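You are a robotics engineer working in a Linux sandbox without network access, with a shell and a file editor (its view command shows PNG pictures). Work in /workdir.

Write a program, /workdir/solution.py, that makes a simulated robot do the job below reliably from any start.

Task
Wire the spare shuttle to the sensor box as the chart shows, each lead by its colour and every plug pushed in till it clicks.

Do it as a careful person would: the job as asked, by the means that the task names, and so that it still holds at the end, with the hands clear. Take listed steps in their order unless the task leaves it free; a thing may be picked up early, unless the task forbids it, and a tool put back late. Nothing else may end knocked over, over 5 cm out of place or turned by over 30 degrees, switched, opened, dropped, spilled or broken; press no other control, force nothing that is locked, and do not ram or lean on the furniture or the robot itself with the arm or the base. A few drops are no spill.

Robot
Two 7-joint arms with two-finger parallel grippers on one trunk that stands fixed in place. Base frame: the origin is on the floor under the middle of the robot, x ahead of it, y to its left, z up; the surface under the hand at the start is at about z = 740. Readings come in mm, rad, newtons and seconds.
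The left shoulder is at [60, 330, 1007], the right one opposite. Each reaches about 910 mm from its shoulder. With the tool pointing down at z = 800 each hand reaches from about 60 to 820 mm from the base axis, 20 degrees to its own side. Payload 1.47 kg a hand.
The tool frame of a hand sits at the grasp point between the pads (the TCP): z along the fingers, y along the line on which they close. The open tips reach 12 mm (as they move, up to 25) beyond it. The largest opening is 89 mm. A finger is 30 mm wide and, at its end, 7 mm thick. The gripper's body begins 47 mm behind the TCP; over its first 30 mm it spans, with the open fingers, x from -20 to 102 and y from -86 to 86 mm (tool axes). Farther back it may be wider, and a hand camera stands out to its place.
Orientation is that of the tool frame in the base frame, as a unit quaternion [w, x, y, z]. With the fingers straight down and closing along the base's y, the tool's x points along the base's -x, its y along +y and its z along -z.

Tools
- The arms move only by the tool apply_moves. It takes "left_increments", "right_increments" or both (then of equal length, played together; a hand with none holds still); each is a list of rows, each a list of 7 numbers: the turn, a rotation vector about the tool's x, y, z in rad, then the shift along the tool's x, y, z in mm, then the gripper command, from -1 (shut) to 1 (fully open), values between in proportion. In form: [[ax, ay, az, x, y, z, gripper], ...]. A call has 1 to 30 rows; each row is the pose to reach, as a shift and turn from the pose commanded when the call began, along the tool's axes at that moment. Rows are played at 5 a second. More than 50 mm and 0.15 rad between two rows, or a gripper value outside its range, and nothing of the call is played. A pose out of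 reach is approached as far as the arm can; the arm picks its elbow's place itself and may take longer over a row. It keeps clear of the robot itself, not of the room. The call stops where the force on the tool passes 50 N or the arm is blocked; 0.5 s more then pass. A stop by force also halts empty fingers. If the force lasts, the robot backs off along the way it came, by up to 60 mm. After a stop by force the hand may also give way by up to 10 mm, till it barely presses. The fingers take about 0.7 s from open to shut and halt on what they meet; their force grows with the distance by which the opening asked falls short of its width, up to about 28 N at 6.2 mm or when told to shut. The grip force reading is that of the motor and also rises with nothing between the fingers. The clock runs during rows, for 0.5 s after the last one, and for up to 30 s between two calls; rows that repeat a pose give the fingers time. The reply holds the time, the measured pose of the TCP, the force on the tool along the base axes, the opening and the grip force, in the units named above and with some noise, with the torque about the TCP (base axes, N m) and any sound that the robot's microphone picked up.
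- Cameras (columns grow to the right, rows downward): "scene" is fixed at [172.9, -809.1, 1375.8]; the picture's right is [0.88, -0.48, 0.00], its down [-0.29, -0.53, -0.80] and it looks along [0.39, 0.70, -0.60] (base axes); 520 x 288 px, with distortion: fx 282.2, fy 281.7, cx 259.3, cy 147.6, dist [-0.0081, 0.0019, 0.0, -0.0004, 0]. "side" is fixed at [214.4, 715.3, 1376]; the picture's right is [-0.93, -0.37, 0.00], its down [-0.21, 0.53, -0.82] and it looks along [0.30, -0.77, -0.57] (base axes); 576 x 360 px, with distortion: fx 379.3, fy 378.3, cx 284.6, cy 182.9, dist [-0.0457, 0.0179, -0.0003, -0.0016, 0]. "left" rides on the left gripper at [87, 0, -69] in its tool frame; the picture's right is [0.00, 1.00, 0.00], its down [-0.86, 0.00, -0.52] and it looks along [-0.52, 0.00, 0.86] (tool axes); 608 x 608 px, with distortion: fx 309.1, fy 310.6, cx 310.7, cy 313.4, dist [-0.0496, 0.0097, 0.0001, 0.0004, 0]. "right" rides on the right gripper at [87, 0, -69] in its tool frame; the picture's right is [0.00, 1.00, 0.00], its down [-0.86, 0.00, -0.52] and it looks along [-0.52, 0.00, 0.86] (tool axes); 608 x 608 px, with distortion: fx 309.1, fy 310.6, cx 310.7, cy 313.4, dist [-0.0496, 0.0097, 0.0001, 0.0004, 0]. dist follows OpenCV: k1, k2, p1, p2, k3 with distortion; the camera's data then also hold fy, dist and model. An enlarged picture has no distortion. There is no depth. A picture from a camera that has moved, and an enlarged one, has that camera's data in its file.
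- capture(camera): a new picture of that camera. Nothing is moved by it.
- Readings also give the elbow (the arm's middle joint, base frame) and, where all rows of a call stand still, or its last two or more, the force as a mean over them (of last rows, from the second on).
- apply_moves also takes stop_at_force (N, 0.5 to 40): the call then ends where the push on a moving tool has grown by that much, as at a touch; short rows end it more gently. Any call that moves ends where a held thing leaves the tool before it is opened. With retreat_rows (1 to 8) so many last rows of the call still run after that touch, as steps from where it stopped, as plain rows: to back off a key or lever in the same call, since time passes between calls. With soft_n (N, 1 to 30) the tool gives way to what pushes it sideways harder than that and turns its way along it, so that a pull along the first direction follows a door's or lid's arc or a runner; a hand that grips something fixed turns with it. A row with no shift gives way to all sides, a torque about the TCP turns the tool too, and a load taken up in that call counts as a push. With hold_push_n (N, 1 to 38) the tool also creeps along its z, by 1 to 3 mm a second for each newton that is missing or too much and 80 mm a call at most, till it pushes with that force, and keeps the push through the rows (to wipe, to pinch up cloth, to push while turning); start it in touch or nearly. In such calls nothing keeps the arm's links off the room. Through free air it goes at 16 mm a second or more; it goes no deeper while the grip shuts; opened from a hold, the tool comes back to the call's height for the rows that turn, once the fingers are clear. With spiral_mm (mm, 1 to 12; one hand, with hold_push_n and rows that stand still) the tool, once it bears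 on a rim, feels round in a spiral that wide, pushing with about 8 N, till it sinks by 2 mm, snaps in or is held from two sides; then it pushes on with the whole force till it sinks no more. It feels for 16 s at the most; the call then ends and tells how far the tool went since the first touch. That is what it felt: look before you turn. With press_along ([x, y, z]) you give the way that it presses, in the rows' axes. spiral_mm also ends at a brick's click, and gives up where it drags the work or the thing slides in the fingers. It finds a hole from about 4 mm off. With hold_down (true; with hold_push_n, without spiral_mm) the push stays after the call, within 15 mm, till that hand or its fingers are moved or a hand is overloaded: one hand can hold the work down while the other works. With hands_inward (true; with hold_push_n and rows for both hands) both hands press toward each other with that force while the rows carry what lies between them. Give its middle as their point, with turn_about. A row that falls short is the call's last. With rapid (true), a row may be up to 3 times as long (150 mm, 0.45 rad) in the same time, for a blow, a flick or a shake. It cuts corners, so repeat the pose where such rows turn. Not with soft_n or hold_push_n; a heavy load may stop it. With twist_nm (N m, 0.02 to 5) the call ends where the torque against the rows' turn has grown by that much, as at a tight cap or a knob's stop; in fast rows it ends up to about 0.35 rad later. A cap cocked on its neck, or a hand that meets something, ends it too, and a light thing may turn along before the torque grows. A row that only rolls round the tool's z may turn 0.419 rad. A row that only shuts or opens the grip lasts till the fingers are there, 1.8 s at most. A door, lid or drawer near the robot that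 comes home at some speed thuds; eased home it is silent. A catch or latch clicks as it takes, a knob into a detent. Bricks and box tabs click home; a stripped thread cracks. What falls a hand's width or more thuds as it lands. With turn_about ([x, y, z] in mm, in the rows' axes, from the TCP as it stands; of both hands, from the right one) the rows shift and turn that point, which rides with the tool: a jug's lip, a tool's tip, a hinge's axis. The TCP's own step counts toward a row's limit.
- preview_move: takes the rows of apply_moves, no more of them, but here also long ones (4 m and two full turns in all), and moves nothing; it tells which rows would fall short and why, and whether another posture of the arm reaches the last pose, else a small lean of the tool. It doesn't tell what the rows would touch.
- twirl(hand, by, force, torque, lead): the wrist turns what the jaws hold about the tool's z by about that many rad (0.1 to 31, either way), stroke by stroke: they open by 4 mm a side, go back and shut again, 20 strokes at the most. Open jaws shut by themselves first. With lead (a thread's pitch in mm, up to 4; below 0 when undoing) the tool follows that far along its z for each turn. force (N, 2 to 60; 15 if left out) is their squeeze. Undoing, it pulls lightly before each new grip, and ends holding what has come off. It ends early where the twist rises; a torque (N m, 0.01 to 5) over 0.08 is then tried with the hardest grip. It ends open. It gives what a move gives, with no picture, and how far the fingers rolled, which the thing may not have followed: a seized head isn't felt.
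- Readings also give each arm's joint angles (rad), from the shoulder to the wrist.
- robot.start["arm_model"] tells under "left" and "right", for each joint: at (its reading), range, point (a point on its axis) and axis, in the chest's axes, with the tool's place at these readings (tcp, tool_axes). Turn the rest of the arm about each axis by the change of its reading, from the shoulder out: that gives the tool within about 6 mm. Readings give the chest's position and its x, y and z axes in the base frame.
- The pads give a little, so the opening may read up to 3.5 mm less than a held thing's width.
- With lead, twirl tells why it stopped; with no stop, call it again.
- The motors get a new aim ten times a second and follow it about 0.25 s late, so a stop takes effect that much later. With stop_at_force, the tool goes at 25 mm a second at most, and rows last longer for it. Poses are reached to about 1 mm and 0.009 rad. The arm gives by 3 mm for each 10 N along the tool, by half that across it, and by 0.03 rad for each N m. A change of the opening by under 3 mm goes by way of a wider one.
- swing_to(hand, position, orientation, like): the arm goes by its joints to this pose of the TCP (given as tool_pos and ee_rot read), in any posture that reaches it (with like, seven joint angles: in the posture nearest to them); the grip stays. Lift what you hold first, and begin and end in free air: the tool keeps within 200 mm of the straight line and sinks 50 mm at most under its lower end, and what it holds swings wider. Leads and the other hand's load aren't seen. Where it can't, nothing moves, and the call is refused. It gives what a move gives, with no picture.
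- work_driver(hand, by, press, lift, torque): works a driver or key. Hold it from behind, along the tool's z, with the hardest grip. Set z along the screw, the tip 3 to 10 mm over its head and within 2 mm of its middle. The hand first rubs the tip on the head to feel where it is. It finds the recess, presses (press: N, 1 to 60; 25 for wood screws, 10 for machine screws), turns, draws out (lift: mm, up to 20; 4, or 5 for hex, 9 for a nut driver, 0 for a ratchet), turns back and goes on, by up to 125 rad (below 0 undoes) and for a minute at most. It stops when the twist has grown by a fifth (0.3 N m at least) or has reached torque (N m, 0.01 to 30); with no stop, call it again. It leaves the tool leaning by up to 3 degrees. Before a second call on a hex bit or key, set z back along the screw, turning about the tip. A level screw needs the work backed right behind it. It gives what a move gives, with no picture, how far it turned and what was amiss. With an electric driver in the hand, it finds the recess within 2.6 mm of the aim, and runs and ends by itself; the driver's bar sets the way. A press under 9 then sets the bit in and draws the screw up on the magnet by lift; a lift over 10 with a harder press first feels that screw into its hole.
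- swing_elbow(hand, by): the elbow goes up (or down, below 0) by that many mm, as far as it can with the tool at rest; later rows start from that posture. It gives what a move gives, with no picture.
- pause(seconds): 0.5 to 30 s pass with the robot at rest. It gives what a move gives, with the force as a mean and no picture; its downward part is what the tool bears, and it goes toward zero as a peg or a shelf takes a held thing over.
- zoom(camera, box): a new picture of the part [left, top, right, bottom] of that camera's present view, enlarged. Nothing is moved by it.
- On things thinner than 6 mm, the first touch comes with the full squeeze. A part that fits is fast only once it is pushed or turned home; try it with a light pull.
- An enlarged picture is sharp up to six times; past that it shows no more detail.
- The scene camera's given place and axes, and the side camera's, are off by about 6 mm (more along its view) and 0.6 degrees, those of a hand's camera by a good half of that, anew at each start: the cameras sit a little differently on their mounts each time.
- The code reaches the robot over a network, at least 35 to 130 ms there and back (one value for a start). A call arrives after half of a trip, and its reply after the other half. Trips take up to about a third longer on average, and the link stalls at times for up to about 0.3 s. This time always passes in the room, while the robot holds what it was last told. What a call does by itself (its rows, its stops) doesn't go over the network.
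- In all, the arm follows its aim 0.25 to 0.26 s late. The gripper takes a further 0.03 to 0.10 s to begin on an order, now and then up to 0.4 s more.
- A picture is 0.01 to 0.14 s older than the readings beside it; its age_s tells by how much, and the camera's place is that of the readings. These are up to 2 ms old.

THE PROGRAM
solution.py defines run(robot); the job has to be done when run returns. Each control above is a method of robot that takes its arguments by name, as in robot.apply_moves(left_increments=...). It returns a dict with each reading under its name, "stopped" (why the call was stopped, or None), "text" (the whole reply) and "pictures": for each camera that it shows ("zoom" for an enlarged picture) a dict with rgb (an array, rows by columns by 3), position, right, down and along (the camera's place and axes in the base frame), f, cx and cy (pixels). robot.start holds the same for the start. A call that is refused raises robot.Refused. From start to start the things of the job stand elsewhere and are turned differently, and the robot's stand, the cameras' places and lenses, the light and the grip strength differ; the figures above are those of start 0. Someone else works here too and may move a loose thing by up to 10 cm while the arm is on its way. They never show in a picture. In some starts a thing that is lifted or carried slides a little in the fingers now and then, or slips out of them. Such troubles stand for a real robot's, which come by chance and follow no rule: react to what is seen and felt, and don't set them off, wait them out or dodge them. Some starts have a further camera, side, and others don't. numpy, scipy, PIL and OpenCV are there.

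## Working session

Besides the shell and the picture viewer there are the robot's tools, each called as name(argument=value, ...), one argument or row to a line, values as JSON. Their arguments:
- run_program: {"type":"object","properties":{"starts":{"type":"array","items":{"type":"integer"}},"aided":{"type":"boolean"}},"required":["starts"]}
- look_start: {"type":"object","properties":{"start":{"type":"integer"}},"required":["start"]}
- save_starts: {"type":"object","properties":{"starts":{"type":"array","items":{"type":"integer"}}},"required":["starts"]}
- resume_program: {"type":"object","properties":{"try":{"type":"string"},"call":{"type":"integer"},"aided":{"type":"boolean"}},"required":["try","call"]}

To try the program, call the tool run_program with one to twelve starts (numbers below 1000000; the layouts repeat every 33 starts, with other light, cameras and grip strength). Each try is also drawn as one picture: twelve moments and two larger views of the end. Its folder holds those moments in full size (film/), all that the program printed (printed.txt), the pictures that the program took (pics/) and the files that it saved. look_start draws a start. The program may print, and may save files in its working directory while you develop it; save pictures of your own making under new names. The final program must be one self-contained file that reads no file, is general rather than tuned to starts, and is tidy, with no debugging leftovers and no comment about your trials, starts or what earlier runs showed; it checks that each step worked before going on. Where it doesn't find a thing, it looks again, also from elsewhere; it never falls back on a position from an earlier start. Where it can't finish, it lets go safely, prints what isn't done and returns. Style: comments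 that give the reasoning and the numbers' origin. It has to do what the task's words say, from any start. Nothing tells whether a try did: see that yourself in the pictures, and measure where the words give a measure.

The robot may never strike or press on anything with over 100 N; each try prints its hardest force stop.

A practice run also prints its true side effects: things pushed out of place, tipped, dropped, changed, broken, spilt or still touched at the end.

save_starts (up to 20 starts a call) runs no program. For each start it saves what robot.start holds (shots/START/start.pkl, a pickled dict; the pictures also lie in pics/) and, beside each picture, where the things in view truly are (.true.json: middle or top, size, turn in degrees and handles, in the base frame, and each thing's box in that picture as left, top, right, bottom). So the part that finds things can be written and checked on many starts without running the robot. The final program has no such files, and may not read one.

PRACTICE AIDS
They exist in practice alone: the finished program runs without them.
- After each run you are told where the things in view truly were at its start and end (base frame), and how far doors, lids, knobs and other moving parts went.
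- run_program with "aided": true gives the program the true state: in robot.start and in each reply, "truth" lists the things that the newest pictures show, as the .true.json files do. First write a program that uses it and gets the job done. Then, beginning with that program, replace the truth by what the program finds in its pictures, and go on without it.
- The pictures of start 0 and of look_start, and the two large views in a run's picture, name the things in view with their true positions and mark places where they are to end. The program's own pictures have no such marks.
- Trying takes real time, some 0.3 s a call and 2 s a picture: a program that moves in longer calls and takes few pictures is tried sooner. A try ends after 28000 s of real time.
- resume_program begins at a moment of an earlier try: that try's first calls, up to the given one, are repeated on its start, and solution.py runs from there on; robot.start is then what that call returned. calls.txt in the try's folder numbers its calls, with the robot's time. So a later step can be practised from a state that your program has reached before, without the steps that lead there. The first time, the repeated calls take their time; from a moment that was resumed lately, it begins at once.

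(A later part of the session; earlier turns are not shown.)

```bash
cd /workdir && cat src/a_geom.py src/b_bench.py src/bb_chart.py
```

```text
"""Wire the spare shuttle to the sensor box as the chart shows.

The hands' cameras first find the row of sockets, whose rings also serve to correct the cameras' mounts, and read
the chart. Then, until every socket is filled, the table is surveyed from above and one thing is done: a plug is
picked up and pushed in till it clicks or, if the fingers can't get at it, it is pulled into the open by its cable.

Lengths are in mm, angles in rad, forces in N. A yaw is a heading on the table, 0 along the base's x.
"""
import itertools
from collections import defaultdict
from dataclasses import dataclass
from functools import partial

import cv2
import numpy as np
from PIL import Image, ImageDraw, ImageFont
from scipy import ndimage
from scipy.optimize import least_squares, linear_sum_assignment
from scipy.spatial.transform import Rotation

UP = np.array([0.0, 0.0, 1.0])
SIDES = {"left": 1, "right": -1}

# The robot, from its description and from pictures that one hand took of the other. Outlines are made of strips
# (back, front, inner, outer) on either side of the TCP, the camera being behind.
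TABLE_Z = 740.0
CAMERA_AT = np.array([87.0, 0.0, -69.0])  # in the tool's axes, as are the picture's right, down and along:
CAMERA_AXES = np.array([[0, 1, 0], [-0.8557, 0, -0.5175], [-0.5175, 0, 0.8557]]).T
FULL_OPENING = 89.0
HAND_BODY = ((-30, 23, 0, 25), (-22, 16, 25, 52), (-8, 8, 52, 62))  # what is lower than the box's top at a pick
HAND_CAMERA = ((-108, -30, 0, 30),)
TOUCH_Z = TABLE_Z + 25  # nearly shut, the fingers reach 25 mm beyond the TCP
LEAST_ROOM = 0.1  # to any joint's limit
ELBOWS = ((0.7, 1.1), (0.0, -0.45))  # leaning out frees the wrist from its lower limit, leaning in from its upper

# The bench's make, measured in calibrated pictures; where it stands is found anew each time.
SOCKET_Z = TABLE_Z + 40
ALONG_ROW = {  # each socket's place along the row, to the left of port 3
    "1": 80, "2": 40, "3": 0, "4": -40, "5": -80,
    "VALVE OUT": 300, "VALVE BACK": 200,
    "HOME SENSOR": -195, "PART SENSOR": -275, "END SENSOR": -355,
}
FIXTURE_SPANS = [(-125, 125), (160, 345), (-415, -145)]  # the ends of the box (85 mm tall), the valve, the shuttle
TABLE_DEPTH = 340.0  # from the sockets to the table's near edge

# The leads' make, measured likewise. From the tip: the pin, a bright collar, 22 mm of coloured body, a boot.
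PIN_DEPTH, COLLAR_END, PLUG_RADIUS = 11.5, 20.0, 7.5
PLUG_Z = TABLE_Z + 7.7
MAP_Z = PLUG_Z - 2  # maps are drawn at a height between a lying plug's and a cable's
CABLE_LENGTH, BEND_RADIUS = 450.0, 60.0
MAPPED_LENGTH = 1.15 * CABLE_LENGTH  # from a socket: what is off the table looks longer on a map
ALOFT = 150.0  # so far from its socket a wired cable is still off the table
HUES = {  # hue and its tolerance in degrees, saturation
    "yellow": (50, 16, 0.76), "orange": (14, 20, 0.74), "green": (137, 40, 0.54), "blue": (221, 35, 0.63)}
COLOURS = (*HUES, "black")

# Least likeness (0..1) to the patterns of a plug and of a socket's ring; a clear sight of either gives over 0.85.
PLUG_MATCH, RING_MATCH = 0.5, 0.72
SPECK = 10.0  # mm2 of stray colour that mean nothing; a cable across a plug's pin covers 18, across its body 45

# Handling. The 30 mm wide fingers hold the plug's body and leave its collar just free.
GRIP_BEHIND, TIP_AHEAD = 4.0, 33.5  # the TCP behind the body's middle as it is seen, the tip ahead of the TCP
PICK_OPENING = 24.0  # 4.5 mm of play on either side, and it still fits between plugs 40 mm apart
CARRY_Z = 832.0  # the finger tips pass 20 mm above seated plugs
LOOK_Z = 900.0  # here the hand is above the fixtures and a pixel of its camera covers under 1 mm of the table
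WIND_UP = 9.0  # after a push the hand is aimed up to 7 mm beyond where it is, and would rub on the box
GENTLE = 4.5  # a pull of 11 N unseats a plug, and a stop comes a quarter of a second late


class Trouble(Exception):
    """A step did not work; the text says what was seen or felt."""


def heading(yaw):
    return np.array([np.cos(yaw), np.sin(yaw), 0.0])


def leftward(yaw):
    return np.array([-np.sin(yaw), np.cos(yaw), 0.0])


def wrap(angle):
    return (angle + np.pi) % (2 * np.pi) - np.pi


def level(place, z):
    return np.array([place[0], place[1], z])


def ramp(value, zero, one):
    """A soft threshold that goes from 0 to 1 between two values."""
    return np.clip((value - zero) / (one - zero), 0, 1)


def lattice(*ranges):
    """All combinations of some lists of numbers, one to a row."""
    return np.stack(np.meshgrid(*ranges, indexing="ij"), -1).reshape(-1, len(ranges))


def rectangle(back, front, inner, outer, cell=1.5):
    """Points (ahead, to the left) that fill a strip on either side of an axis."""
    def span(a, b):
        return np.linspace(a, b, int(np.ceil((b - a) / cell)) + 1)
    return lattice(span(back, front), np.unique(np.r_[span(inner, outer), -span(inner, outer)]))


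def placed(points, place, yaw):
    """Points (ahead, to the left) as x, y in the room, for one pose or for arrays of them."""
    cos, sin = np.cos(yaw)[..., None], np.sin(yaw)[..., None]
    ahead, left = points.T
    return np.asarray(place)[..., None, :2] + np.stack([cos * ahead - sin * left, sin * ahead + cos * left], -1)


# ---------------------------------------------------------------- the arms and their cameras

def tool_axes(yaw=0.0, pitch=0.0, roll=0.0):
    """Fingers down and the camera behind them; a pitch swings the fingers forward."""
    return Rotation.from_euler("ZYX", [yaw, -pitch, roll]).as_matrix() @ np.diag([-1.0, 1.0, -1.0])


@dataclass
class Stance:
    """How an arm takes its poses. `turn` is added to every yaw: a whole turn winds the wrist the other way,
    and a half turn reverses the hand, so that its camera is ahead."""
    turn: float = 0.0
    elbows: tuple = ELBOWS[0]

    @property
    def reversed(self):
        return bool(np.cos(self.turn) < 0)


STANCES = [Stance(half_turns * np.pi, elbows) for half_turns in (0, 1, -1, 2, -2, 3, -3) for elbows in ELBOWS]


@dataclass
class Pose:
    """A place for the TCP and how the hand is turned. Yaws aren't wrapped: their difference is the turn made."""
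    place: np.ndarray
    yaw: float
    pitch: float = 0.0
    roll: float = 0.0

    def axes(self, stance):
        return tool_axes(self.yaw + stance.turn, self.pitch, self.roll)


class View:
    """A picture with its camera; `mount` corrects the camera's place (turn, then shift, camera axes)."""

    def __init__(self, picture, mount=None):
        self.rgb = picture["rgb"]
        self.given = (np.array(picture["position"], float),
                      np.array([picture["right"], picture["down"], picture["along"]], float).T)
        self.focal = np.array([picture["f"], picture.get("fy", picture["f"])])
        self.centre = np.array([picture["cx"], picture["cy"]])
        self.dist = np.array(picture.get("dist", np.zeros(5)), float)
        self.set_mount(np.zeros(6) if mount is None else mount)

    def set_mount(self, mount):
        place, axes = self.given
        self.place = place + axes @ mount[3:]
        self.axes = axes @ Rotation.from_rotvec(mount[:3]).as_matrix()

    def project(self, points):
        """The pixels of points in the room, with OpenCV's model of the distortion."""
        q = (points - self.place) @ self.axes
        depth = np.maximum(q[..., 2], 1.0)
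        x, y = np.clip(q[..., 0] / depth, -2, 2), np.clip(q[..., 1] / depth, -2, 2)
        k1, k2, p1, p2, _ = self.dist
        r2 = x * x + y * y
        radial = 1 + k1 * r2 + k2 * r2 * r2
        u = x * radial + 2 * p1 * x * y + p2 * (r2 + 2 * x * x)
        v = y * radial + p1 * (r2 + 2 * y * y) + 2 * p2 * x * y
        return np.stack([u, v], -1) * self.focal + self.centre

    def clear_part(self):
        """1 in the part of a hand's plain picture that its own open fingers leave free."""
        part = np.zeros(self.rgb.shape[:2], np.float32)
        part[1:350, 1:-1] = 1
        part[350:500, 215:400] = 1
        return part

    def sample(self, points, image=None):
        """The image at a 2-d grid of points in the room; black outside the picture."""
        uv = self.project(points).astype(np.float32)
        return cv2.remap(self.rgb if image is None else image, uv[..., 0], uv[..., 1], cv2.INTER_LINEAR)


class Kinematics:
    """One arm's joints, from the robot's own model, to choose postures before moving."""

    def __init__(self, start, side):
        model = start["arm_model"][side]
        chest, origin = np.array(start["chest axes"]).T, np.array(start["chest position"])
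        self.sign = SIDES[side]
        self.zero, self.range = np.array(model["at"]), np.array(model["range"])
        self.points = np.array(model["point"]) @ chest.T + origin
        self.axes = np.array(model["axis"]) @ chest.T
        self.tcp, self.tool = chest @ model["tcp"] + origin, chest @ np.array(model["tool_axes"]).T

    def forward(self, q):
        """The TCP, the tool's axes and each joint's point and axis, at some joint angles."""
        turns = Rotation.from_rotvec(self.axes * (q - self.zero)[:, None]).as_matrix()
        rot, shift, points, axes = np.eye(3), np.zeros(3), [], []
        for turn, point, axis in zip(turns, self.points, self.axes):
            points.append(rot @ point + shift)
            axes.append(rot @ axis)
            shift = shift + rot @ (point - turn @ point)
            rot = rot @ turn
        return rot @ self.tcp + shift, rot @ self.tool, np.array(points), np.array(axes)

    def swivel(self, elbow, wrist):
        """How far the elbow leans outward, about the line from the shoulder to the wrist."""
        line = wrist - self.points[0]
        line = line / np.linalg.norm(line, axis=-1, keepdims=True)
        up = UP - line * line[..., 2:]
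        out = self.sign * np.cross(up, line)
        arm = elbow - self.points[0]
        return np.arctan2((arm * out).sum(-1), (arm * up).sum(-1))

    def inverse(self, place, axes, swivel, wrist):
        """Joint angles for a pose with the elbow up and leaning so far out, the last near `wrist`; or None."""
        # Damped Newton steps from a plain elbow-up posture; 300 mm of error count as much as 1 rad.
        q = np.array([-self.sign * self.azimuth(place) - swivel, 0.7, 1.2 * swivel, 1.8, -swivel, 1.0, wrist])
        for _ in range(30):
            tcp, tool, points, joints = self.forward(q)
            lean = self.swivel(points[3], points[4])
            error = np.r_[(place - tcp) / 300, Rotation.from_matrix(axes @ tool.T).as_rotvec(), swivel - lean]
            if np.abs(error).max() < 2e-3:
                return q
            order = np.arange(7)[:, None]
            elbows = points[3] + 1e-4 * np.cross(joints, points[3] - points) * (order < 3)
            wrists = points[4] + 1e-4 * np.cross(joints, points[4] - points) * (order < 4)
            jacobian = np.vstack([np.cross(joints, tcp - points).T / 300, joints.T,
                                  (self.swivel(elbows, wrists) - lean) / 1e-4])
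            step = jacobian.T @ np.linalg.solve(jacobian @ jacobian.T + 1e-4 * np.eye(7), error)
            q = q + step * min(1.0, 0.4 / np.abs(step).max())
        return None

    def azimuth(self, place):
        """The heading from the shoulder to a place."""
        dx, dy = place[:2] - self.points[0][:2]
        return np.arctan2(dy, dx)

    def posture(self, pose, stance):
        """The best joint angles for a pose and their room to the limits; (None, -1) if there are none."""
        best = (None, -1.0)
        for swivel in stance.elbows:
            # The wrist is at the end of its single turn when the hand heads straight away from the shoulder.
            wrist = -np.pi + self.sign * (pose.yaw + stance.turn - self.azimuth(pose.place)) + 0.6 * swivel
            q = self.inverse(pose.place, pose.axes(stance), swivel, wrist) if abs(wrist) < np.pi + 0.5 else None
            if q is not None:
                # A nearly straight elbow is a limit too: there the arm follows small moves badly.
                room = min((q - self.range[:, 0]).min(), (self.range[:, 1] - q).min(), (q[3] - 0.7) / 2)
                best = max(best, (q, room), key=lambda option: option[1])
            if best[1] > 0.25:
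                break
        return best

    def room(self, poses, stance):
        """The least room to the limits at any of some poses, up to an ample 0.3 rad."""
        room = 0.3
        for pose in poses:
            if room > LEAST_ROOM:
                room = min(room, self.posture(pose, stance)[1])
        return room


class Arm:
    """Moves one hand in the base frame and keeps its newest readings."""

    def __init__(self, robot, side):
        self.robot, self.side, self.sign = robot, side, SIDES[side]
        self.kinematics = Kinematics(robot.start, side)
        self.mount = np.zeros(6)
        self.opening = FULL_OPENING
        self.pops = 0  # the sound of a plug that leaves its socket
        self.parking = Pose(np.array([380.0, self.sign * 430, 1050]), self.sign * 0.5)
        self.read(robot.start)
        self.aim_axes, self.yaw, self.stance = self.axes, 0.0, Stance()

    def read(self, reply):
        key = self.side + "_"
        w, x, y, z = reply[key + "ee_rot"]
        self.place = np.array(reply[key + "tool_pos"], float)
        self.axes = Rotation.from_quat([x, y, z, w]).as_matrix()
        self.width, self.force = reply[key + "gripper_width"], np.array(reply[key + "ft_force"], float)
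        self.wrist = reply[key + "joint angles"][6]
        self.stopped, self.heard = reply.get("stopped"), reply.get("heard") or ""
        self.pops += self.heard.count("pop")
        self.reply = reply  # DEV

    def play(self, poses, rest=0, **options):
        """Play (shift, axes) pairs as rows, the shifts being in base axes; then `rest` still rows."""
        grip = float(np.clip(2 * self.opening / FULL_OPENING - 1, -1, 1))
        rows = [[*map(float, Rotation.from_matrix(self.aim_axes.T @ axes).as_rotvec()),
                 *map(float, self.aim_axes.T @ shift), grip] for shift, axes in poses]
        rows += rows[-1:] * rest
        self.read(self.robot.apply_moves(**{self.side + "_increments": rows}, **options))
        # Rows count from the commanded pose; after a turn that fell short only the measured one is known.
        short = Rotation.from_matrix(poses[-1][1].T @ self.axes).magnitude() > 0.02
        self.aim_axes = self.axes if short else poses[-1][1]
        self.yaw += wrap(np.arctan2(-self.aim_axes[0, 1], self.aim_axes[1, 1]) - self.stance.turn - self.yaw)

    def path(self, places, yaw, step):
        """Poses along straight lines through places; the turn to `yaw` is spread over the longest leg."""
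        corners = np.array([self.place, *places], float) - self.place
        lengths = np.linalg.norm(np.diff(corners, axis=0), axis=1)
        turn = 0.0 if yaw is None else yaw - self.yaw
        poses = []
        for leg, length in enumerate(lengths):
            turning = leg == lengths.argmax()
            # At 0.1 rad a row, no call turns by half a turn or more.
            count = int(np.ceil(max(length / step, turning * abs(turn) / 0.1, 1)))
            for t in np.arange(1, count + 1) / count:
                share = t if turning else float(leg > lengths.argmax())
                axes = self.aim_axes if yaw is None else tool_axes(self.yaw + share * turn + self.stance.turn)
                poses.append((corners[leg] + t * (corners[leg + 1] - corners[leg]), axes))
        return poses

    def move(self, *places, yaw=None, opening=None, step=40.0, rest=1, **options):
        """Go through some places; returns why the move was stopped, or None."""
        if opening is not None:
            self.opening = opening
        poses = self.path(places or [self.place], yaw, step)
        while True:
            now, poses = poses[:30 - rest], poses[30 - rest:]  # a call takes 30 rows
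            self.play(now, 0 if poses else rest, **options)
            if self.stopped or not poses:
                return self.stopped
            poses = [(shift - now[-1][0], axes) for shift, axes in poses]

    def swing(self, pose, stance):
        """Go to a pose by the joints; False if the arm can't."""
        joints, room = self.kinematics.posture(pose, stance)
        if room < 0.02:
            return False
        x, y, z, w = map(float, Rotation.from_matrix(pose.axes(stance)).as_quat())
        try:
            self.read(self.robot.swing_to(hand=self.side, position=[*map(float, pose.place)],
                                          orientation=[w, x, y, z], like=[*map(float, joints)]))
        except self.robot.Refused:
            return False
        self.aim_axes, self.yaw, self.stance = pose.axes(stance), pose.yaw, stance
        if self.stopped:
            self.aim_axes = self.axes
            raise Trouble(f"the {self.side} arm was stopped on its way: {self.stopped}")
        return True

    def travel(self, pose, stance=None):
        """Go through free air to a pose; if no stance is given, in the first that has the camera behind."""
        stance = stance or next((option for option in STANCES if not option.reversed
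                                 and self.kinematics.room([pose], option) > LEAST_ROOM), Stance())
        joints, room = self.kinematics.posture(pose, stance)
        if room < 0.02:
            raise Trouble(f"the {self.side} arm can't reach {np.round(pose.place)}")
        # Winding the wrist round sweeps the hand's camera in a wide circle: that is done high up.
        if abs(joints[6] - self.wrist) > 2.5 and min(pose.place[2], self.place[2]) < 950:
            self.rise()
            self.swing(Pose(level(pose.place, max(pose.place[2], 1000)), pose.yaw, pose.pitch, pose.roll), stance)
        if not self.swing(pose, stance):
            self.rise()
            self.swing(self.parking, Stance())
            if not self.swing(pose, stance):
                raise Trouble(f"the {self.side} arm finds no way to {np.round(pose.place)}")

    def rise(self):
        """Go straight up, so that a wide swing stays clear of all that is on the table."""
        if self.place[2] < 990:
            self.move(level(self.place, 1000))

    def park(self):
        """Wait high up on the hand's own side, out of the other's way."""
        if np.linalg.norm(self.place - self.parking.place) > 5:
            self.travel(self.parking, Stance())

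    def look(self, box=None):
        """A picture from the hand's camera, or an enlarged one of a part of its view."""
        reply = self.robot.zoom(camera=self.side, box=box) if box else self.robot.capture(camera=self.side)
        self.pops += (reply.get("heard") or "").count("pop")
        return View(reply["pictures"]["zoom" if box else self.side], self.mount)


def viewpoint(target, distance, yaw, pitch, roll=0.0):
    """The pose in which the hand's camera sees a point a little above its picture's middle, clear of the fingers."""
    axes = tool_axes(yaw, pitch, roll)
    sight = axes @ CAMERA_AXES @ np.array([0.0, -0.2, 0.98])
    return Pose(target - distance * sight - axes @ CAMERA_AT, yaw, pitch, roll)


# ---------------------------------------------------------------- the bench and the cameras' mounts

class Bench:
    """The row of sockets: `middle` is that of port 3, `yaw` the heading along which plugs go in."""

    def __init__(self, middle, yaw):
        self.middle, self.yaw = middle, yaw
        self.inward, self.left = heading(yaw), leftward(yaw)

    def point(self, before=0.0, left=0.0, z=SOCKET_Z):
        """The place so far in front of the sockets and so far to the left of port 3."""
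        return self.middle - before * self.inward + left * self.left + (z - SOCKET_Z) * UP

    def socket(self, name):
        return self.point(left=ALONG_ROW[name])

    def before(self, points):
        return (self.middle[:2] - points[..., :2]) @ self.inward[:2]

    def along(self, points):
        return (points[..., :2] - self.middle[:2]) @ self.left[:2]

    def clearance(self, points):
        """How far points (x, y) are from the box, the valve and the shuttle; 0 on or behind them."""
        left = self.along(points)
        beside = np.min([np.maximum(low - left, left - high) for low, high in FIXTURE_SPANS], axis=0)
        return np.hypot(np.maximum(self.before(points), 0), np.maximum(beside, 0))

    def admits(self, outline, place, yaw):
        """Whether a part of the hand stays off the fixtures, for one pose or for arrays of them."""
        points = np.vstack([rectangle(*strip, cell=20) for strip in outline])
        return self.clearance(placed(points, place, yaw)).min(-1) > 3


def ring_evidence(view, xs, ys):
    """For each place at socket height, how much it looks like a bright ring round a dark hole."""
    grey = view.rgb.min(2).astype(np.float32)
    grid = np.stack(np.broadcast_arrays(xs[:, None], ys[None, :], SOCKET_Z), -1)
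    spokes = [np.array([0, np.cos(a), np.sin(a)]) for a in np.arange(8) * np.pi / 4]
    # The ring's radius is 7 mm. It has to stand out all round, so the weaker half of the spokes is what counts.
    ring = np.array([view.sample(grid + 7 * spoke, grey) for spoke in spokes])
    outside = np.array([view.sample(grid + 12 * spoke, grey) for spoke in spokes])
    weakest = np.sort(ring - np.maximum(outside, view.sample(grid, grey)), 0)[:4].mean(0)
    return np.clip(weakest / (ring.mean(0) + 20), 0, None)


def find_row(views):
    """The evidence for the likeliest place of the row of sockets, and that place, to about 10 mm."""
    cell = 2.0
    xs, ys = np.arange(400, 860, cell), np.arange(-700, 700, cell)  # all that the hands can reach
    maps = [ndimage.maximum_filter(ring_evidence(view, xs, ys), 3) for view in views]
    best = (0.0, None)
    for yaw in np.radians(np.arange(-15, 15.1, 0.5)):
        total = 0
        for evidence in maps:
            shifts = [np.round(-v * leftward(yaw)[:2] / cell).astype(int) for v in ALONG_ROW.values()]
            summed = sum(np.roll(evidence, shift, (0, 1)) for shift in shifts)
            # Till the mounts are corrected, two views may disagree by 7 mm either way.
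            total = total + cv2.GaussianBlur(cv2.dilate(summed, np.ones((7, 7))), (0, 0), 1.5)
        i, j = np.unravel_index(total.argmax(), total.shape)
        if total[i, j] > best[0]:
            best = (total[i, j], Bench(np.array([xs[i], ys[j], SOCKET_Z]), yaw))
    return best


def find_ring(view, near, yaw, reach):
    """The middle of a socket's ring within `reach` mm of a place, in its upright face, and the match (0..1)."""
    cell = 0.25
    t = np.arange(-10, 10.01, cell)
    radius = np.hypot(*np.meshgrid(t, t))
    ring = cv2.GaussianBlur(((radius > 5.6) & (radius < 8.3)).astype(np.float32), (0, 0), 2)  # its measured edges
    t = np.arange(-10 - reach, 10.01 + reach, cell)
    face = view.sample(near + t[None, :, None] * leftward(yaw) + t[:, None, None] * UP)
    match = cv2.matchTemplate(face.min(2).astype(np.float32), ring, cv2.TM_CCOEFF_NORMED)
    _, score, _, (j, i) = cv2.minMaxLoc(match)
    if not (0 < i < len(match) - 1 and 0 < j < len(match) - 1):
        return near, 0.0
    across = (j + peak_offset(match[i, j - 1:j + 2])) * cell - reach
    up = (i + peak_offset(match[i - 1:i + 2, j])) * cell - reach
    return near + across * leftward(yaw) + up * UP, score


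def peak_offset(three):
    """Where the parabola through three neighbouring values peaks, counted from the middle one."""
    before, top, after = three
    return 0.5 * (before - after) / min(before - 2 * top + after, -1e-9)


def adjust(views, bench, reach):
    """Fit both cameras' mounts and the bench's place to the rings seen in (side, view) pairs.

    Returns the mounts, the bench and whether the fit can be trusted."""
    sightings = []
    for side, view in views:
        rings = [(left, *find_ring(view, bench.point(left=left), bench.yaw, reach)) for left in ALONG_ROW.values()]
        rings = [(left, *view.project(point)) for left, point, score in rings if score > RING_MATCH]
        if rings:
            sightings.append((side, view, np.array(rings)))

    def unpack(x):
        return {"left": x[:6], "right": x[6:12]}, Bench(bench.middle + [x[12], x[13], 0], bench.yaw + x[14])

    def residuals(x):
        mounts, moved = unpack(x)
        errors = [0.2 * x / spread]
        for side, view, rings in sightings:
            view.set_mount(mounts[side])
            errors.append((view.project(moved.point(left=rings[:, :1])) - rings[:, 1:]).ravel())
        return np.concatenate(errors)

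    # The mounts are stated to be off by about 0.006 rad and 4 mm; a ring is found to about 0.2 pixels.
    spread = np.r_[np.tile([0.006] * 3 + [4.0] * 3, 2), 30, 30, 0.1]
    fit = least_squares(residuals, np.zeros(15), loss="soft_l1", f_scale=0.3, x_scale=spread)
    mounts, moved = unpack(fit.x)
    for side, view in views:
        view.set_mount(mounts[side])
    # Twelve rings give four times as many numbers as a mount has unknowns.
    enough = all(sum(len(rings) for hand, _, rings in sightings if hand == side) >= 12 for side in SIDES)
    return mounts, moved, enough and np.median(np.abs(fit.fun[15:])) < 0.5


# ---------------------------------------------------------------- the chart

def lettering(ink):
    """An inked area stretched to a fixed size and blurred, so that different typefaces can be compared."""
    rows, columns = np.nonzero(ink > 0.5)
    if len(rows) < 10:
        return np.zeros(24 * 160)
    ink = ink[rows.min():rows.max() + 1, columns.min():columns.max() + 1].astype(np.float32)
    ink = cv2.GaussianBlur(cv2.resize(ink, (160, 24), interpolation=cv2.INTER_AREA), (0, 0), 1.5).ravel()
    return (ink - ink.mean()) / (np.linalg.norm(ink - ink.mean()) + 1e-6)


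def written(text):
    """A text as the chart would print it, in a plain bold typeface."""
    page = Image.new("L", (600, 90))
    ImageDraw.Draw(page).text((5, 5), text, 255, ImageFont.load_default(60), stroke_width=1)
    return lettering(np.array(page) / 255)


def best_match(likeness, names):
    """One name for each row, by the best total likeness; None unless each row's own favourite is that name."""
    _, columns = linear_sum_assignment(-likeness)
    return [names[k] for k in columns] if (columns == likeness.argmax(1)).all() else None


def chart_frames(rgb):
    """Corners (clockwise from the top left) of the five frames round the names in an upright picture."""
    grey = cv2.cvtColor(rgb, cv2.COLOR_RGB2GRAY).astype(np.float32)
    paper = cv2.morphologyEx(grey, cv2.MORPH_CLOSE, np.ones((15, 15)))
    contours, family = cv2.findContours((grey < 0.86 * paper).astype(np.uint8), cv2.RETR_CCOMP, cv2.CHAIN_APPROX_NONE)
    # A frame's inside is a hole in the ink, with four corners and about five times as wide as it is high.
    frames = []
    for contour, (_, _, _, parent) in zip(contours, family[0] if contours else []):
        hull = cv2.convexHull(contour)[:, 0].astype(np.float32)
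        corners = hull[[(hull @ way).argmax() for way in ([-1, -2], [1, -2], [1, 2], [-1, 2])]]
        width, height = np.linalg.norm(corners[1] - corners[0]), np.linalg.norm(corners[3] - corners[0])
        if parent >= 0 and width > 40 and 3 < width / (height + 1) < 8 and (
                cv2.contourArea(corners) > 0.85 * cv2.contourArea(hull)):
            frames.append(corners)
    stacks = [[other for other in frames if np.abs(other - frame)[:, 0].max() < 0.4 * np.ptp(frame[:, 0])]
              for frame in frames]
    stacks = [stack for stack in stacks if len(stack) == 5]
    return np.array(sorted(stacks[0], key=lambda corners: corners[0, 1])) if stacks else None


def read_chart(picture):
    """{colour: (port, far socket)} from a hand's picture of the chart, or None if it can't be read for sure."""
    rgb = np.ascontiguousarray(picture[::-1, ::-1])  # the hand's camera sees the bench upside down
    frames = chart_frames(rgb)
    if frames is None:
        return None
    # Seen square on, at 100 pixels to a row: the end of the lead's sketch, then the framed name.
    square = [[[100, top], [480, top], [480, top + 74], [100, top + 74]] for top in 13 + 100 * np.arange(5)]
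    warp, _ = cv2.findHomography(frames.reshape(-1, 2), np.float32(square).reshape(-1, 2))
    page = cv2.warpPerspective(rgb, warp, (500, 500), flags=cv2.INTER_CUBIC).astype(np.float32)
    names, colours = [], []
    for row in page.reshape(5, 100, -1, 3):
        row = row / np.percentile(row[:, 100:480], 75, axis=(0, 1))
        ink = 1 - row[24:76, 111:469].mean(2)
        names.append(lettering(ink / np.percentile(ink, 97)))
        end = row[56:74, 45:75]
        shares = [layer.mean() for layer in colour_layers(end).values()]
        colours.append(shares + [(end.max(2) < 0.5).mean() * (1 - sum(shares))])
    far_names = [name for name in ALONG_ROW if not name.isdigit()]
    colours = best_match(np.array(colours), COLOURS)
    names = best_match(np.array(names) @ np.array([written(name) for name in far_names]).T, far_names)
    # The rows are those of ports 1 to 5, from the top.
    return colours and names and {colour: (port, name) for port, colour, name in zip("12345", colours, names)}
```

```bash
cd /workdir && cat src/c_see.py src/cc_held.py src/d_plan.py
```

```text
# ---------------------------------------------------------------- the leads on the table

def colour_layers(image):
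    """How much each pixel of an image, divided by its white, shows each of the four bright colours."""
    hue, saturation, value = cv2.split(cv2.cvtColor(image.astype(np.float32), cv2.COLOR_RGB2HSV))
    lit = ramp(saturation * value, 0.08, 0.16)  # in darker pixels the hue is only grain
    # A thing's edge is where half of its saturation is left.
    return {colour: lit * ramp(saturation / full, 0.4, 0.65) * (np.abs((hue - middle + 180) % 360 - 180) < spread)
            for colour, (middle, spread, full) in HUES.items()}


@dataclass(eq=False)
class Plug:
    """A loose plug: the middle of its coloured body (x, y), where it points, how surely and on which map it is
    seen, and the run of its cable."""
    colour: str
    place: np.ndarray
    yaw: float
    score: float
    table: "TableMap"
    cable: np.ndarray

    def points(self, shape):
        return placed(shape, self.place, self.yaw)

    def line(self):
        """Points along the middle of the plug and of its cable."""
        return np.vstack([self.points(rectangle(-16, 30, 0, 0, cell=4)), self.cable[:, :2]])

    def crossing(self):
        """The first point at which the cable meets a part of itself 100 mm or more further on; 0 if there is none."""
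        apart = np.linalg.norm(self.cable[:, None, :2] - self.cable[None, :, :2], axis=-1)
        return min(np.nonzero(np.triu(apart < 4, 25))[0] + 1, default=0)


def distinct(plugs):
    """Of several sightings of one plug, keep the surest. Two plugs can't be nearer than their width of 15 mm."""
    kept = []
    for plug in sorted(plugs, key=lambda plug: -plug.score):
        if all(np.linalg.norm(plug.place - other.place) > 12 for other in kept):
            kept.append(plug)
    return kept


def truest(plug, sightings):
    """Of about equally sure sightings of a plug, the one from most nearly overhead."""
    alike = [other for other in sightings if other.colour == plug.colour and other.score > 0.85 * plug.score
             and np.linalg.norm(other.place - plug.place) < 12]
    return min(alike, key=lambda other: other.table.sideways(other.place))


class TableMap:
    """The table from above, a pixel to the millimetre: where each lead's colour is seen."""

    # A plug's pattern, from its make: the body and the tail have the lead's colour, the flanks and the nose don't.
    BODY = rectangle(-9, 9, 0, 6)
    TAIL = np.vstack([rectangle(-20, -13, 0, 2.5), rectangle(-31, -23, 0, 1)])
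    FLANKS = np.vstack([rectangle(-10, 10, 9.5, 11), rectangle(-22, -15, 7, 8.5)])
    NOSE = np.vstack([rectangle(13.5, 20, 0, 6), rectangle(21, 30, 0, 3)])

    def __init__(self, view, bench, centre, reach):
        self.view, self.bench, self.low = view, bench, np.asarray(centre[:2]) - reach
        sides = [np.arange(2 * half) for half in reach]
        self.points = self.low + lattice(*sides).reshape(len(sides[0]), -1, 2)
        grid = np.dstack([self.points, np.full(self.points.shape[:2], MAP_Z)])
        inside = ((view.sample(grid, view.clear_part()) > 0.99) & (bench.clearance(self.points) > 6)
                  & (bench.before(self.points) < TABLE_DEPTH))
        # Most of what is seen is the grey table, which gives the picture's white.
        image = view.sample(grid).astype(np.float32) * inside[..., None]
        self.white = np.median(image[inside], axis=0)
        image /= self.white
        # Black is what is much darker than the table right round it; wide dark areas (the floor) are not.
        table = cv2.morphologyEx(cv2.blur(image.min(2), (3, 3)), cv2.MORPH_CLOSE, np.ones((35, 35)))
        self.seen = (inside & (table > 0.45)).astype(np.float32)
        self.layers = {colour: layer * self.seen for colour, layer in colour_layers(image).items()}
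        bright = cv2.dilate(sum(self.layers.values()), np.ones((3, 3)))
        black = ramp(image.max(2) / (table + 0.01), 0.6, 0.45) * (1 - bright) * self.seen
        # The shadows along other plugs are as dark, but not 4 mm wide.
        black = cv2.morphologyEx(black, cv2.MORPH_OPEN, cv2.getStructuringElement(cv2.MORPH_CROSS, (3, 3)))
        patches, count = ndimage.label(black > 0.15)
        areas = ndimage.sum_labels(black, patches, np.arange(count + 1))
        self.layers["black"] = black * (areas > 70)[patches] * (patches > 0)

    def sideways(self, place):
        """How far along the row a place is from the camera; things off the table seem shifted by a tenth of that."""
        return abs(self.bench.along(place) - self.bench.along(self.view.place))

    def at(self, layer, points):
        """A layer's values at points (x, y); 0 off the map."""
        index = np.moveaxis(points - self.low, -1, 0)
        return ndimage.map_coordinates(layer, index, order=1, mode="constant", output=np.float32)

    def foreign(self, colour):
        """Where any lead other than this one is seen."""
        return np.max([layer for other, layer in self.layers.items() if other != colour], axis=0)

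    def plugs(self, colour):
        """The loose plugs of one colour, the surest first."""
        own = self.layers[colour]
        likely = np.maximum(own, 0.7 * self.foreign(colour))  # another cable may lie across it

        def score(poses):
            body, tail, flanks, nose = (self.at(layer, placed(part, poses, poses[:, 2])).mean(-1) for layer, part in (
                (likely, self.BODY), (likely, self.TAIL), (own, self.FLANKS), (own, self.NOSE)))
            return body ** 3 * (0.5 + 0.5 * tail) * (1 - 0.7 * flanks) * (1 - nose)

        # A 15 mm body fills a 13 mm square, the 5 mm cable under half of it.
        bulk = cv2.GaussianBlur(cv2.blur(own, (13, 13)), (0, 0), 2)
        peaks = (bulk == ndimage.maximum_filter(bulk, 9)) & (bulk > 0.45)
        found = []
        for start in self.points[peaks][np.argsort(-bulk[peaks])[:12]]:
            pose = np.r_[start, 0.0]
            # Each search is finer; the later ones take the middle of the poses that fit about equally well.
            for shifts, turns in (([-4, 0, 4], np.arange(0, 360, 12)),
                                  (np.arange(-3, 3.1, 1.5), np.arange(-9, 10, 3)),
                                  (np.arange(-1, 1.1, 0.5), np.arange(-3, 3.1, 1))):
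                poses = pose + lattice(shifts, shifts, np.radians(turns))
                scores = score(poses)
                pose = poses[scores > scores.max() - 0.005].mean(0) if len(turns) < 10 else poses[scores.argmax()]
            place, yaw = pose[:2], wrap(pose[2])
            # Seen from above, a seated plug looks like one that lies with its nose inside the box.
            if scores.max() > PLUG_MATCH and self.bench.clearance(place + 22 * heading(yaw)[:2]) > 0:
                cable = self.trace(colour, place - 20 * heading(yaw)[:2], yaw)
                found.append(Plug(colour, place, yaw, scores.max(), self, cable))
        return distinct(found)

    def end_of_cable(self, colour, socket):
        """A guess at a plug that doesn't show: it lies where the cable from its lead's other plug is last seen."""
        # The seated plug's boot is off the table: the map shows it where the line of sight goes on to.
        boot, eye = self.bench.point(42, ALONG_ROW[socket]), self.view.place
        start = eye + (boot - eye) * (eye[2] - MAP_Z) / (eye[2] - SOCKET_Z)
        run = self.trace(colour, start[:2], self.bench.yaw, MAPPED_LENGTH)[::-1] + [0, 0, np.pi]
        return Plug(colour, run[0, :2] + 20 * heading(run[0, 2])[:2], wrap(run[0, 2]), 0.0, self, run)

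    def trace(self, colour, place, yaw, length=CABLE_LENGTH - 20):
        """Follow a cable back from a place, in 4 mm steps, as rows of x, y and the heading towards its plug."""
        own = self.layers[colour]
        # 1 where the colour shows, -1 on bare table, 0 where it could be hidden.
        evidence = own - (1 - own) * (1 - self.foreign(colour)) * self.seen
        turns = np.radians(np.arange(-30, 31, 3))
        probe = rectangle(-14, -2, 0, 1, cell=1)
        run, unseen = [place], 0
        while 4 * len(run) < length and unseen < 12:  # it may cut a fixture's corner, which isn't mapped
            # The cable is stiff: where it is hidden, it goes straight on.
            scores = self.at(evidence, placed(probe, place, yaw + turns)).mean(-1) - 0.6 * turns ** 2
            if scores.max() < -0.4:
                break
            yaw += turns[scores.argmax()]
            place = place - 4 * heading(yaw)[:2]
            run.append(place)
            unseen = 0 if self.at(self.seen, place[None])[0] > 0.5 else unseen + 1
        run = run[:len(run) - unseen]
        if len(run) < 2:
            return np.array([[*run[0], yaw]])
        dx, dy = ndimage.uniform_filter1d(-np.gradient(run, axis=0), 5, axis=0, mode="nearest").T
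        return np.c_[run, np.unwrap(np.arctan2(dy, dx))]


# ---------------------------------------------------------------- a plug in the hand or in a socket

def plug_skin(view, tip, forward, behind):
    """The upper side of a plug, unrolled: a row for each distance behind its tip."""
    side = np.cross(UP, forward)
    around = np.radians(np.arange(-50, 51, 4))[:, None]
    outward = np.cos(around) * UP + np.sin(around) * side
    return view.sample(tip - behind[:, None, None] * forward + PLUG_RADIUS * outward)


def colour_share(pixels, colour):
    """The share of some pixels, divided by their white, that have a lead's colour."""
    layers = colour_layers(pixels)
    if colour == "black":
        return np.mean((pixels.max(2) < 0.6) * (1 - sum(layers.values())))
    return layers[colour].mean()


def collar_shift(view, tip, forward):
    """How much farther forward than expected a held plug is, by the edge between its body and its bright collar;
    and that edge's contrast."""
    behind = np.arange(COLLAR_END - 14, COLLAR_END + 14, 0.1)
    skin = np.log(plug_skin(view, tip, forward, behind).min(2) + 12.0).mean(1)
    # A sharp step with 6 mm of bright before it and 6 mm of dark after it.
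    sharp = -ndimage.gaussian_filter1d(skin, 2, order=1)
    means = np.convolve(np.pad(skin, 60, "edge"), np.ones(60) / 60, "valid")
    before, after = means[:len(skin)], means[61:]
    step = np.maximum(sharp, 0) * np.maximum(before - after, 0)
    # The collar's front rim, 9 mm on, makes such a step too, but what follows that one is less dark.
    best = np.argmax(step * (step == ndimage.maximum_filter1d(step, 121)) * (skin.max() - after) ** 2)
    return COLLAR_END - behind[best], before[best] - after[best]


# ---------------------------------------------------------------- what to do next

@dataclass
class Scene:
    """What a survey shows: the loose plugs, and the colour in each socket that is filled."""
    plugs: list
    filled: dict

    def loose(self, colour):
        return [plug for plug in self.plugs if plug.colour == colour]

    def anchor(self, colour):
        """The socket that holds one end of a lead, if any does."""
        return next((name for name, other in self.filled.items() if other == colour), None)

    def follow(self, guess):
        """Make up for a plug that doesn't show, or for a hidden stretch of its cable, from the lead's other end."""
        if not self.loose(guess.colour):
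            self.plugs.append(guess)
            return
        plug = self.loose(guess.colour)[0]
        near, far = plug.cable, guess.cable
        # The two traces join where they are nearest and head the same way, which at a crossing only one branch does.
        far = far[np.argmin(gap(far[:, :2], near[-1:, :2]) + 30 * np.abs(wrap(far[:, 2] - near[-1, 2]))):]
        hidden = int(np.linalg.norm(far[0, :2] - near[-1, :2]) / 4)  # in the steps of a trace
        if hidden < 25 and 4 * (len(near) + hidden + len(far)) < MAPPED_LENGTH + 20:
            far = far + [0, 0, near[-1, 2] + wrap(far[0, 2] - near[-1, 2]) - far[0, 2]]
            plug.cable = np.vstack([near[:-1], np.linspace(near[-1], far[0], hidden, endpoint=False), far])


@dataclass
class Care:
    """How choosy a step is."""
    berth: float  # how far off tall things have to be
    stray: float  # the hindrance on a plug that is put up with
    cost: float  # that of the dearest pull
    neighbours: float = 1.0  # how much other cables on the table count against a grip on a cable


# At first the fingers have to be clear of everything. Failing that, tall things need only be beyond their inner
# edges and a cable may lie across the plug's pin or tail. Last, any pull will do that keeps off the fixtures, even
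# with a second cable in the fingers: a wired one springs back afterwards, and so the two get apart.
CHOOSY, LENIENT, LAST_RESORT = Care(24, SPECK, 2), Care(16, 3 * SPECK, 4), Care(16, 3 * SPECK, 9, 0.1)


class Surroundings:
    """What is in the way of the fingers near one lead, on one map.

    The fingers are 30 mm wide and, when open for a plug, stand from 12 to 19 mm on either side of it.
    Things that are `tall` (plugs, cables off the table) could get caught on them."""

    def __init__(self, table, scene, plug, care):
        self.table, self.bench, self.care = table, table.bench, care
        self.own, self.foreign = table.layers[plug.colour], table.foreign(plug.colour)
        self.tall, self.wired = np.zeros_like(self.own), np.zeros_like(self.own)
        for name, colour in scene.filled.items():
            socket = self.bench.socket(name)[:2]
            if colour != plug.colour:
                aloft = np.linalg.norm(table.points - socket, axis=-1) < ALOFT
                self.tall = np.maximum(self.tall, table.layers[colour] * aloft)
                self.wired = np.maximum(self.wired, table.layers[colour])
            self.block(socket, self.bench.yaw, [(0, 11), (-45, 11), (-65, 3), (-65, -3), (-45, -11), (0, -11)])
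        for other in scene.plugs:
            if other is not plug:
                self.block(other.place, other.yaw, [(30, 3), (20, 6), (-11, 6), (-11, -6), (20, -6), (30, -3)])

    def block(self, place, yaw, outline):
        """Mark a plug as tall by its outline, since its collar and pin have no colour of their own."""
        corners = placed(np.array(outline, float), place, yaw) - self.table.low
        cv2.fillConvexPoly(self.tall, np.round(corners[:, ::-1]).astype(np.int32), 1.0)

    def area(self, layer, place, yaw, *strips):
        """Square millimetres of a layer within strips (back, front, inner, outer) about some poses."""
        return sum(self.table.at(layer, placed(rectangle(back, front, inner, outer), place, yaw)).mean(-1)
                   * (front - back) * 2 * (outer - inner) for back, front, inner, outer in strips)

    def on_plug(self, place, yaw):
        """How much (mm2) hinders a grip on a plug with its body here. A cable across its tail would come along."""
        return (self.area(self.foreign, place, yaw, (-45, -11, 0, 2), (-11, 18, 0, 5), (18, 29, 0, 2))
                + self.area(self.tall, place, yaw, (-20, 21, 0, self.care.berth), (21, 38, 0, 7))
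                + 100 * ~self.bench.admits(HAND_BODY, place, yaw))

    def beside_plug(self, layer, place, yaw):
        """How much (mm2) of a layer lies where the finger tips come down beside a plug."""
        return self.area(layer, place, yaw, (-19, 14, 10.5, 20))

    def on_cable(self, place, yaw):
        """How much (mm2) hinders a grip on the cable here; it has to show all along the fingers."""
        berth = self.care.berth
        unseen = self.area(1 - self.own, place, yaw, (-12, 12, 0, 1))
        others = self.area(self.foreign, place, yaw, (-18, 18, 0, berth - 6))
        return (np.maximum(unseen - 15, 0) + self.care.neighbours * others
                + self.area(self.own, place, yaw, (-18, 18, 8, berth - 4))
                + self.area(self.tall, place, yaw, (-20, 24, 0, berth))
                + 100 * ~self.bench.admits(HAND_BODY, place, yaw))

    def opening_for_cable(self, place, yaw):
        """The opening at which the 7 mm thick finger tips best find bare table on either side of a cable."""
        things = np.max([self.own, self.foreign, self.tall], axis=0)
        return min((18, 12, 26, 34), key=lambda opening: max(
            self.area(things, place, yaw, (-15, 15, opening / 2, opening / 2 + 7)), SPECK))


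def gap(points, line):
    """The distance from each of some points to the nearest of a line's."""
    return np.linalg.norm(points[..., None, :] - line, axis=-1).min(-1, initial=np.inf)


def nearness(line, plug, far, near):
    """1 if a line of points comes within `near` of a plug's middle line, 0 if it stays `far` away."""
    return float(ramp(gap(plug.points(rectangle(-18, 26, 0, 0, cell=4)), line).min(), far, near))


def cover(bench, socket, partner, plug):
    """How badly the half of a wired lead that hangs from `socket` would cover a loose plug (0..1).

    A wired lead lies in half an ellipse that reaches 210 mm from the sockets."""
    angle = np.linspace(0, np.pi / 2, 30)
    before = np.r_[0, 10, 20, 30 + 180 * np.sin(angle)]
    left = ALONG_ROW[socket] + (ALONG_ROW[partner] - ALONG_ROW[socket]) / 2 * np.r_[0, 0, 0, 1 - np.cos(angle)]
    line = bench.point(before[:, None], left[:, None])[:, :2]
    return max(nearness(line[before < ALOFT], plug, 50, 25), 0.7 * nearness(line, plug, 35, 12))


def lies_on(upper, lower):
    """Whether the lead of one plug lies on that of another: where they meet, the lower one's colour breaks off."""
    def breaks(plug):
        line = np.vstack([plug.points(rectangle(-12, 11, 0, 0, cell=4))[::-1], plug.cable[:, :2]])
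        line, table = ndimage.zoom(line, (3, 1), order=1), plug.table
        return line[(table.at(table.layers[plug.colour], line) < 0.4) & (table.at(table.seen, line) > 0.9)]

    hidden = breaks(lower)
    hidden = hidden[gap(hidden, upper.line()) < 5]
    # Black also fades where it passes over a bright colour; then that one breaks off as well.
    return bool(((gap(hidden, breaks(upper)) > 6) | (upper.colour == "black")).any())


def overhang(plugs, bench):
    """How far a loose lead's loop hangs over the table's edge (0..1)."""
    if len(plugs) < 2 or min(bench.before(plug.cable[-1]) for plug in plugs) < TABLE_DEPTH - 25:
        return 0.0
    return ramp(CABLE_LENGTH - 4 * sum(len(plug.cable) for plug in plugs), 100, 170)


def lead_order(scene, bench, wiring):
    """The colours that are left, in the order in which their leads get least in each other's way.

    A harm of 1 stands for about one extra step, such as a pull on a plug that has got covered."""
    loose = {colour: scene.loose(colour) for colour in COLOURS if scene.loose(colour)}

    def harm(first, later):
        ends = wiring[first]
        covering = sum(cover(bench, socket, partner, plug) for socket, partner in (ends, ends[::-1])
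                       for plug in loose[later] if socket not in scene.filled)
        pairs = list(itertools.product(loose[first], loose[later]))
        crowding = max(0.3 * nearness(other.line(), plug, 24, 18) + nearness(other.line(), plug, 8, 5)
                       for plug, other in pairs)
        dragging = 0.8 * any(lies_on(other, plug) for plug, other in pairs)
        # The free plug of a hanging loop tends to roll off, so it had better find no wired cables to roll under.
        rolling = 0.3 * overhang(loose[later], bench)
        return covering + crowding + dragging + rolling + 0.1 * bool(scene.anchor(later))

    harms = {pair: harm(*pair) for pair in itertools.permutations(loose, 2)}
    DEBUG("harms", {a[:3] + ">" + b[:3]: round(float(v), 1) for (a, b), v in harms.items() if v > 0.15})
    return min(itertools.permutations(loose), key=lambda order: sum(map(harms.get, itertools.combinations(order, 2))))


def end_order(scene, bench, colour, ends):
    """The loose plugs of a lead, each with its socket, the one to put in first ahead."""
    plugs = scene.loose(colour)
    sockets = sorted((name for name in ends if name not in scene.filled), key=ALONG_ROW.get)
    if len(plugs) == 1:
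        return [(plugs[0], min(sockets, key=lambda name: abs(ALONG_ROW[name] - bench.along(plugs[0].place))))]
    # The right end goes to the right socket, so that the cable gets no curl. The way it bends tells which that is.
    plugs.sort(key=lambda plug: bench.along(plug.place) + 100 * (plug.cable[:64][-1, 2] - plug.cable[0, 2]))

    def drawback(k):
        plug, other = plugs[k], plugs[1 - k]
        spread = (ALONG_ROW[sockets[k]] - bench.along(other.place)) * (2 * k - 1)
        hindered = Surroundings(plug.table, scene, plug, CHOOSY).on_plug(plug.place, plug.yaw) > SPECK
        # The other end stays easiest to pick if the two are left about as far apart as the cable likes to lie.
        return (abs(spread - 200) / 200 + 1.5 * ramp(spread, 125, 60) + 0.5 * hindered
                + cover(bench, sockets[k], sockets[1 - k], other))

    return [(plugs[k], sockets[k]) for k in sorted((0, 1), key=drawback)]


def unwound_yaws(scene, bench, plug, name):
    """A plug's yaw, counted so that turning it to the bench's undoes a curl in its cable; then the shortest way."""
    shortest = bench.yaw + wrap(plug.yaw - bench.yaw)
    anchor = scene.anchor(plug.colour)
    # A curl shows only in a cable that is seen all the way to its other socket.
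    if not anchor or len(plug.cable) < 70 or np.linalg.norm(plug.cable[-1, :2] - bench.socket(anchor)[:2]) > 90:
        return [shortest]
    # From one socket to the other a plain arch turns by half a turn.
    turning = plug.cable[0, 2] - plug.cable[-1, 2] + wrap(plug.cable[-1, 2] - bench.yaw - np.pi)
    excess = turning + np.pi * np.sign(ALONG_ROW[name] - ALONG_ROW[anchor])
    curls = round((bench.yaw + excess - shortest) / (2 * np.pi))
    return [shortest + 2 * np.pi * curls, shortest] if curls else [shortest]


def pulls(scene, plug, name, around, k, least):
    """Ways to pull a plug `least` mm or more into the open by point k of its cable; the plug trails the hand.

    Each is (cost, where the hand goes, the yaw it turns to, where the plug's body ends up), the best first.
    The costs are weights of judgement: about 2 for what takes another pull, 9 for meeting a fixture."""
    bench, grip, grip_yaw = around.bench, plug.cable[k, :2], plug.cable[k, 2]
    length = 20 + 4 * k
    distances, turns = lattice(length + np.arange(least, 200, 15), np.radians(np.arange(-90, 91, 10))).T
    yaws = grip_yaw + wrap(np.arctan2(*(plug.place - grip)[::-1]) + turns - grip_yaw)
    ways = np.c_[np.cos(yaws), np.sin(yaws)]
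    goals = plug.place - distances[:, None] * ways
    bodies = goals + length * ways
    share = np.linspace(0.2, 1, 9)[:, None]
    route, route_yaws = grip + share[..., None] * (goals - grip), grip_yaw + share * (yaws - grip_yaw)

    # The plug should end up free even if it lands a centimetre off, or at least farther from the sockets.
    margin = np.array([[0, 0], [12, 0], [-12, 0], [0, 10], [0, -10]])
    hindrance = around.on_plug(placed(margin, bodies, yaws), np.tile(yaws[:, None], len(margin)))
    costs = np.tanh(hindrance / 30).mean(1) * (2 + ramp(bench.before(bodies), 220, 40))
    costs += 0.3 * np.tanh(around.beside_plug(around.foreign, bodies, yaws) / 30)
    # On its way the hand must not meet anything, nor drag a wired cable that lies on top of this one.
    for layer, weight in ((around.tall, 3), (around.wired, 2)):
        costs += weight * np.tanh(around.area(layer, route, route_yaws, (-16, 16, 0, 12)).max(0) / 30)
    costs += 9 * ~bench.admits(HAND_BODY, route, route_yaws).all(0)
    # Bringing the two legs of the lead together would curl it.
    far_leg = plug.cable[k + 45:, :2]
    closest = np.minimum(gap(route, far_leg).min(0), gap(bodies, far_leg))
    costs += 2 * ramp(closest, np.clip(gap(np.array([grip, plug.place]), far_leg).min(), 20, 110), 0)
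    # The lead stays on the table, and slack towards an end that is plugged in.
    costs += np.maximum(bench.before(goals) - (TABLE_DEPTH - 45), 0) / 40
    costs += np.maximum(bench.before(bodies) - (TABLE_DEPTH - 90), 0) / 40
    if anchor := scene.anchor(plug.colour):
        tether = bench.point(40, ALONG_ROW[anchor])[:2]
        costs += np.maximum(np.linalg.norm(goals - tether, axis=1) + length + 40 - CABLE_LENGTH, 0) / 10
        # From that end the cable needs room to bend round as it likes to, else the plug rolls over into a curl.
        aside = (bench.along(goals) - ALONG_ROW[anchor]) * np.sign(ALONG_ROW[name] - ALONG_ROW[anchor])
        costs += np.clip(BEND_RADIUS * (1 + np.cos(yaws - bench.yaw)) - aside, 0, 120) / 40
    # All else being equal, the pull is short and straight and leaves the plug pointing at the sockets.
    costs += np.linalg.norm(goals - grip, axis=1) / 300 + 0.25 * np.abs(yaws - grip_yaw)
    costs += 0.15 * np.abs(wrap(yaws - bench.yaw))
    return [(costs[n], goals[n], yaws[n], bodies[n]) for n in np.argsort(costs)]
```

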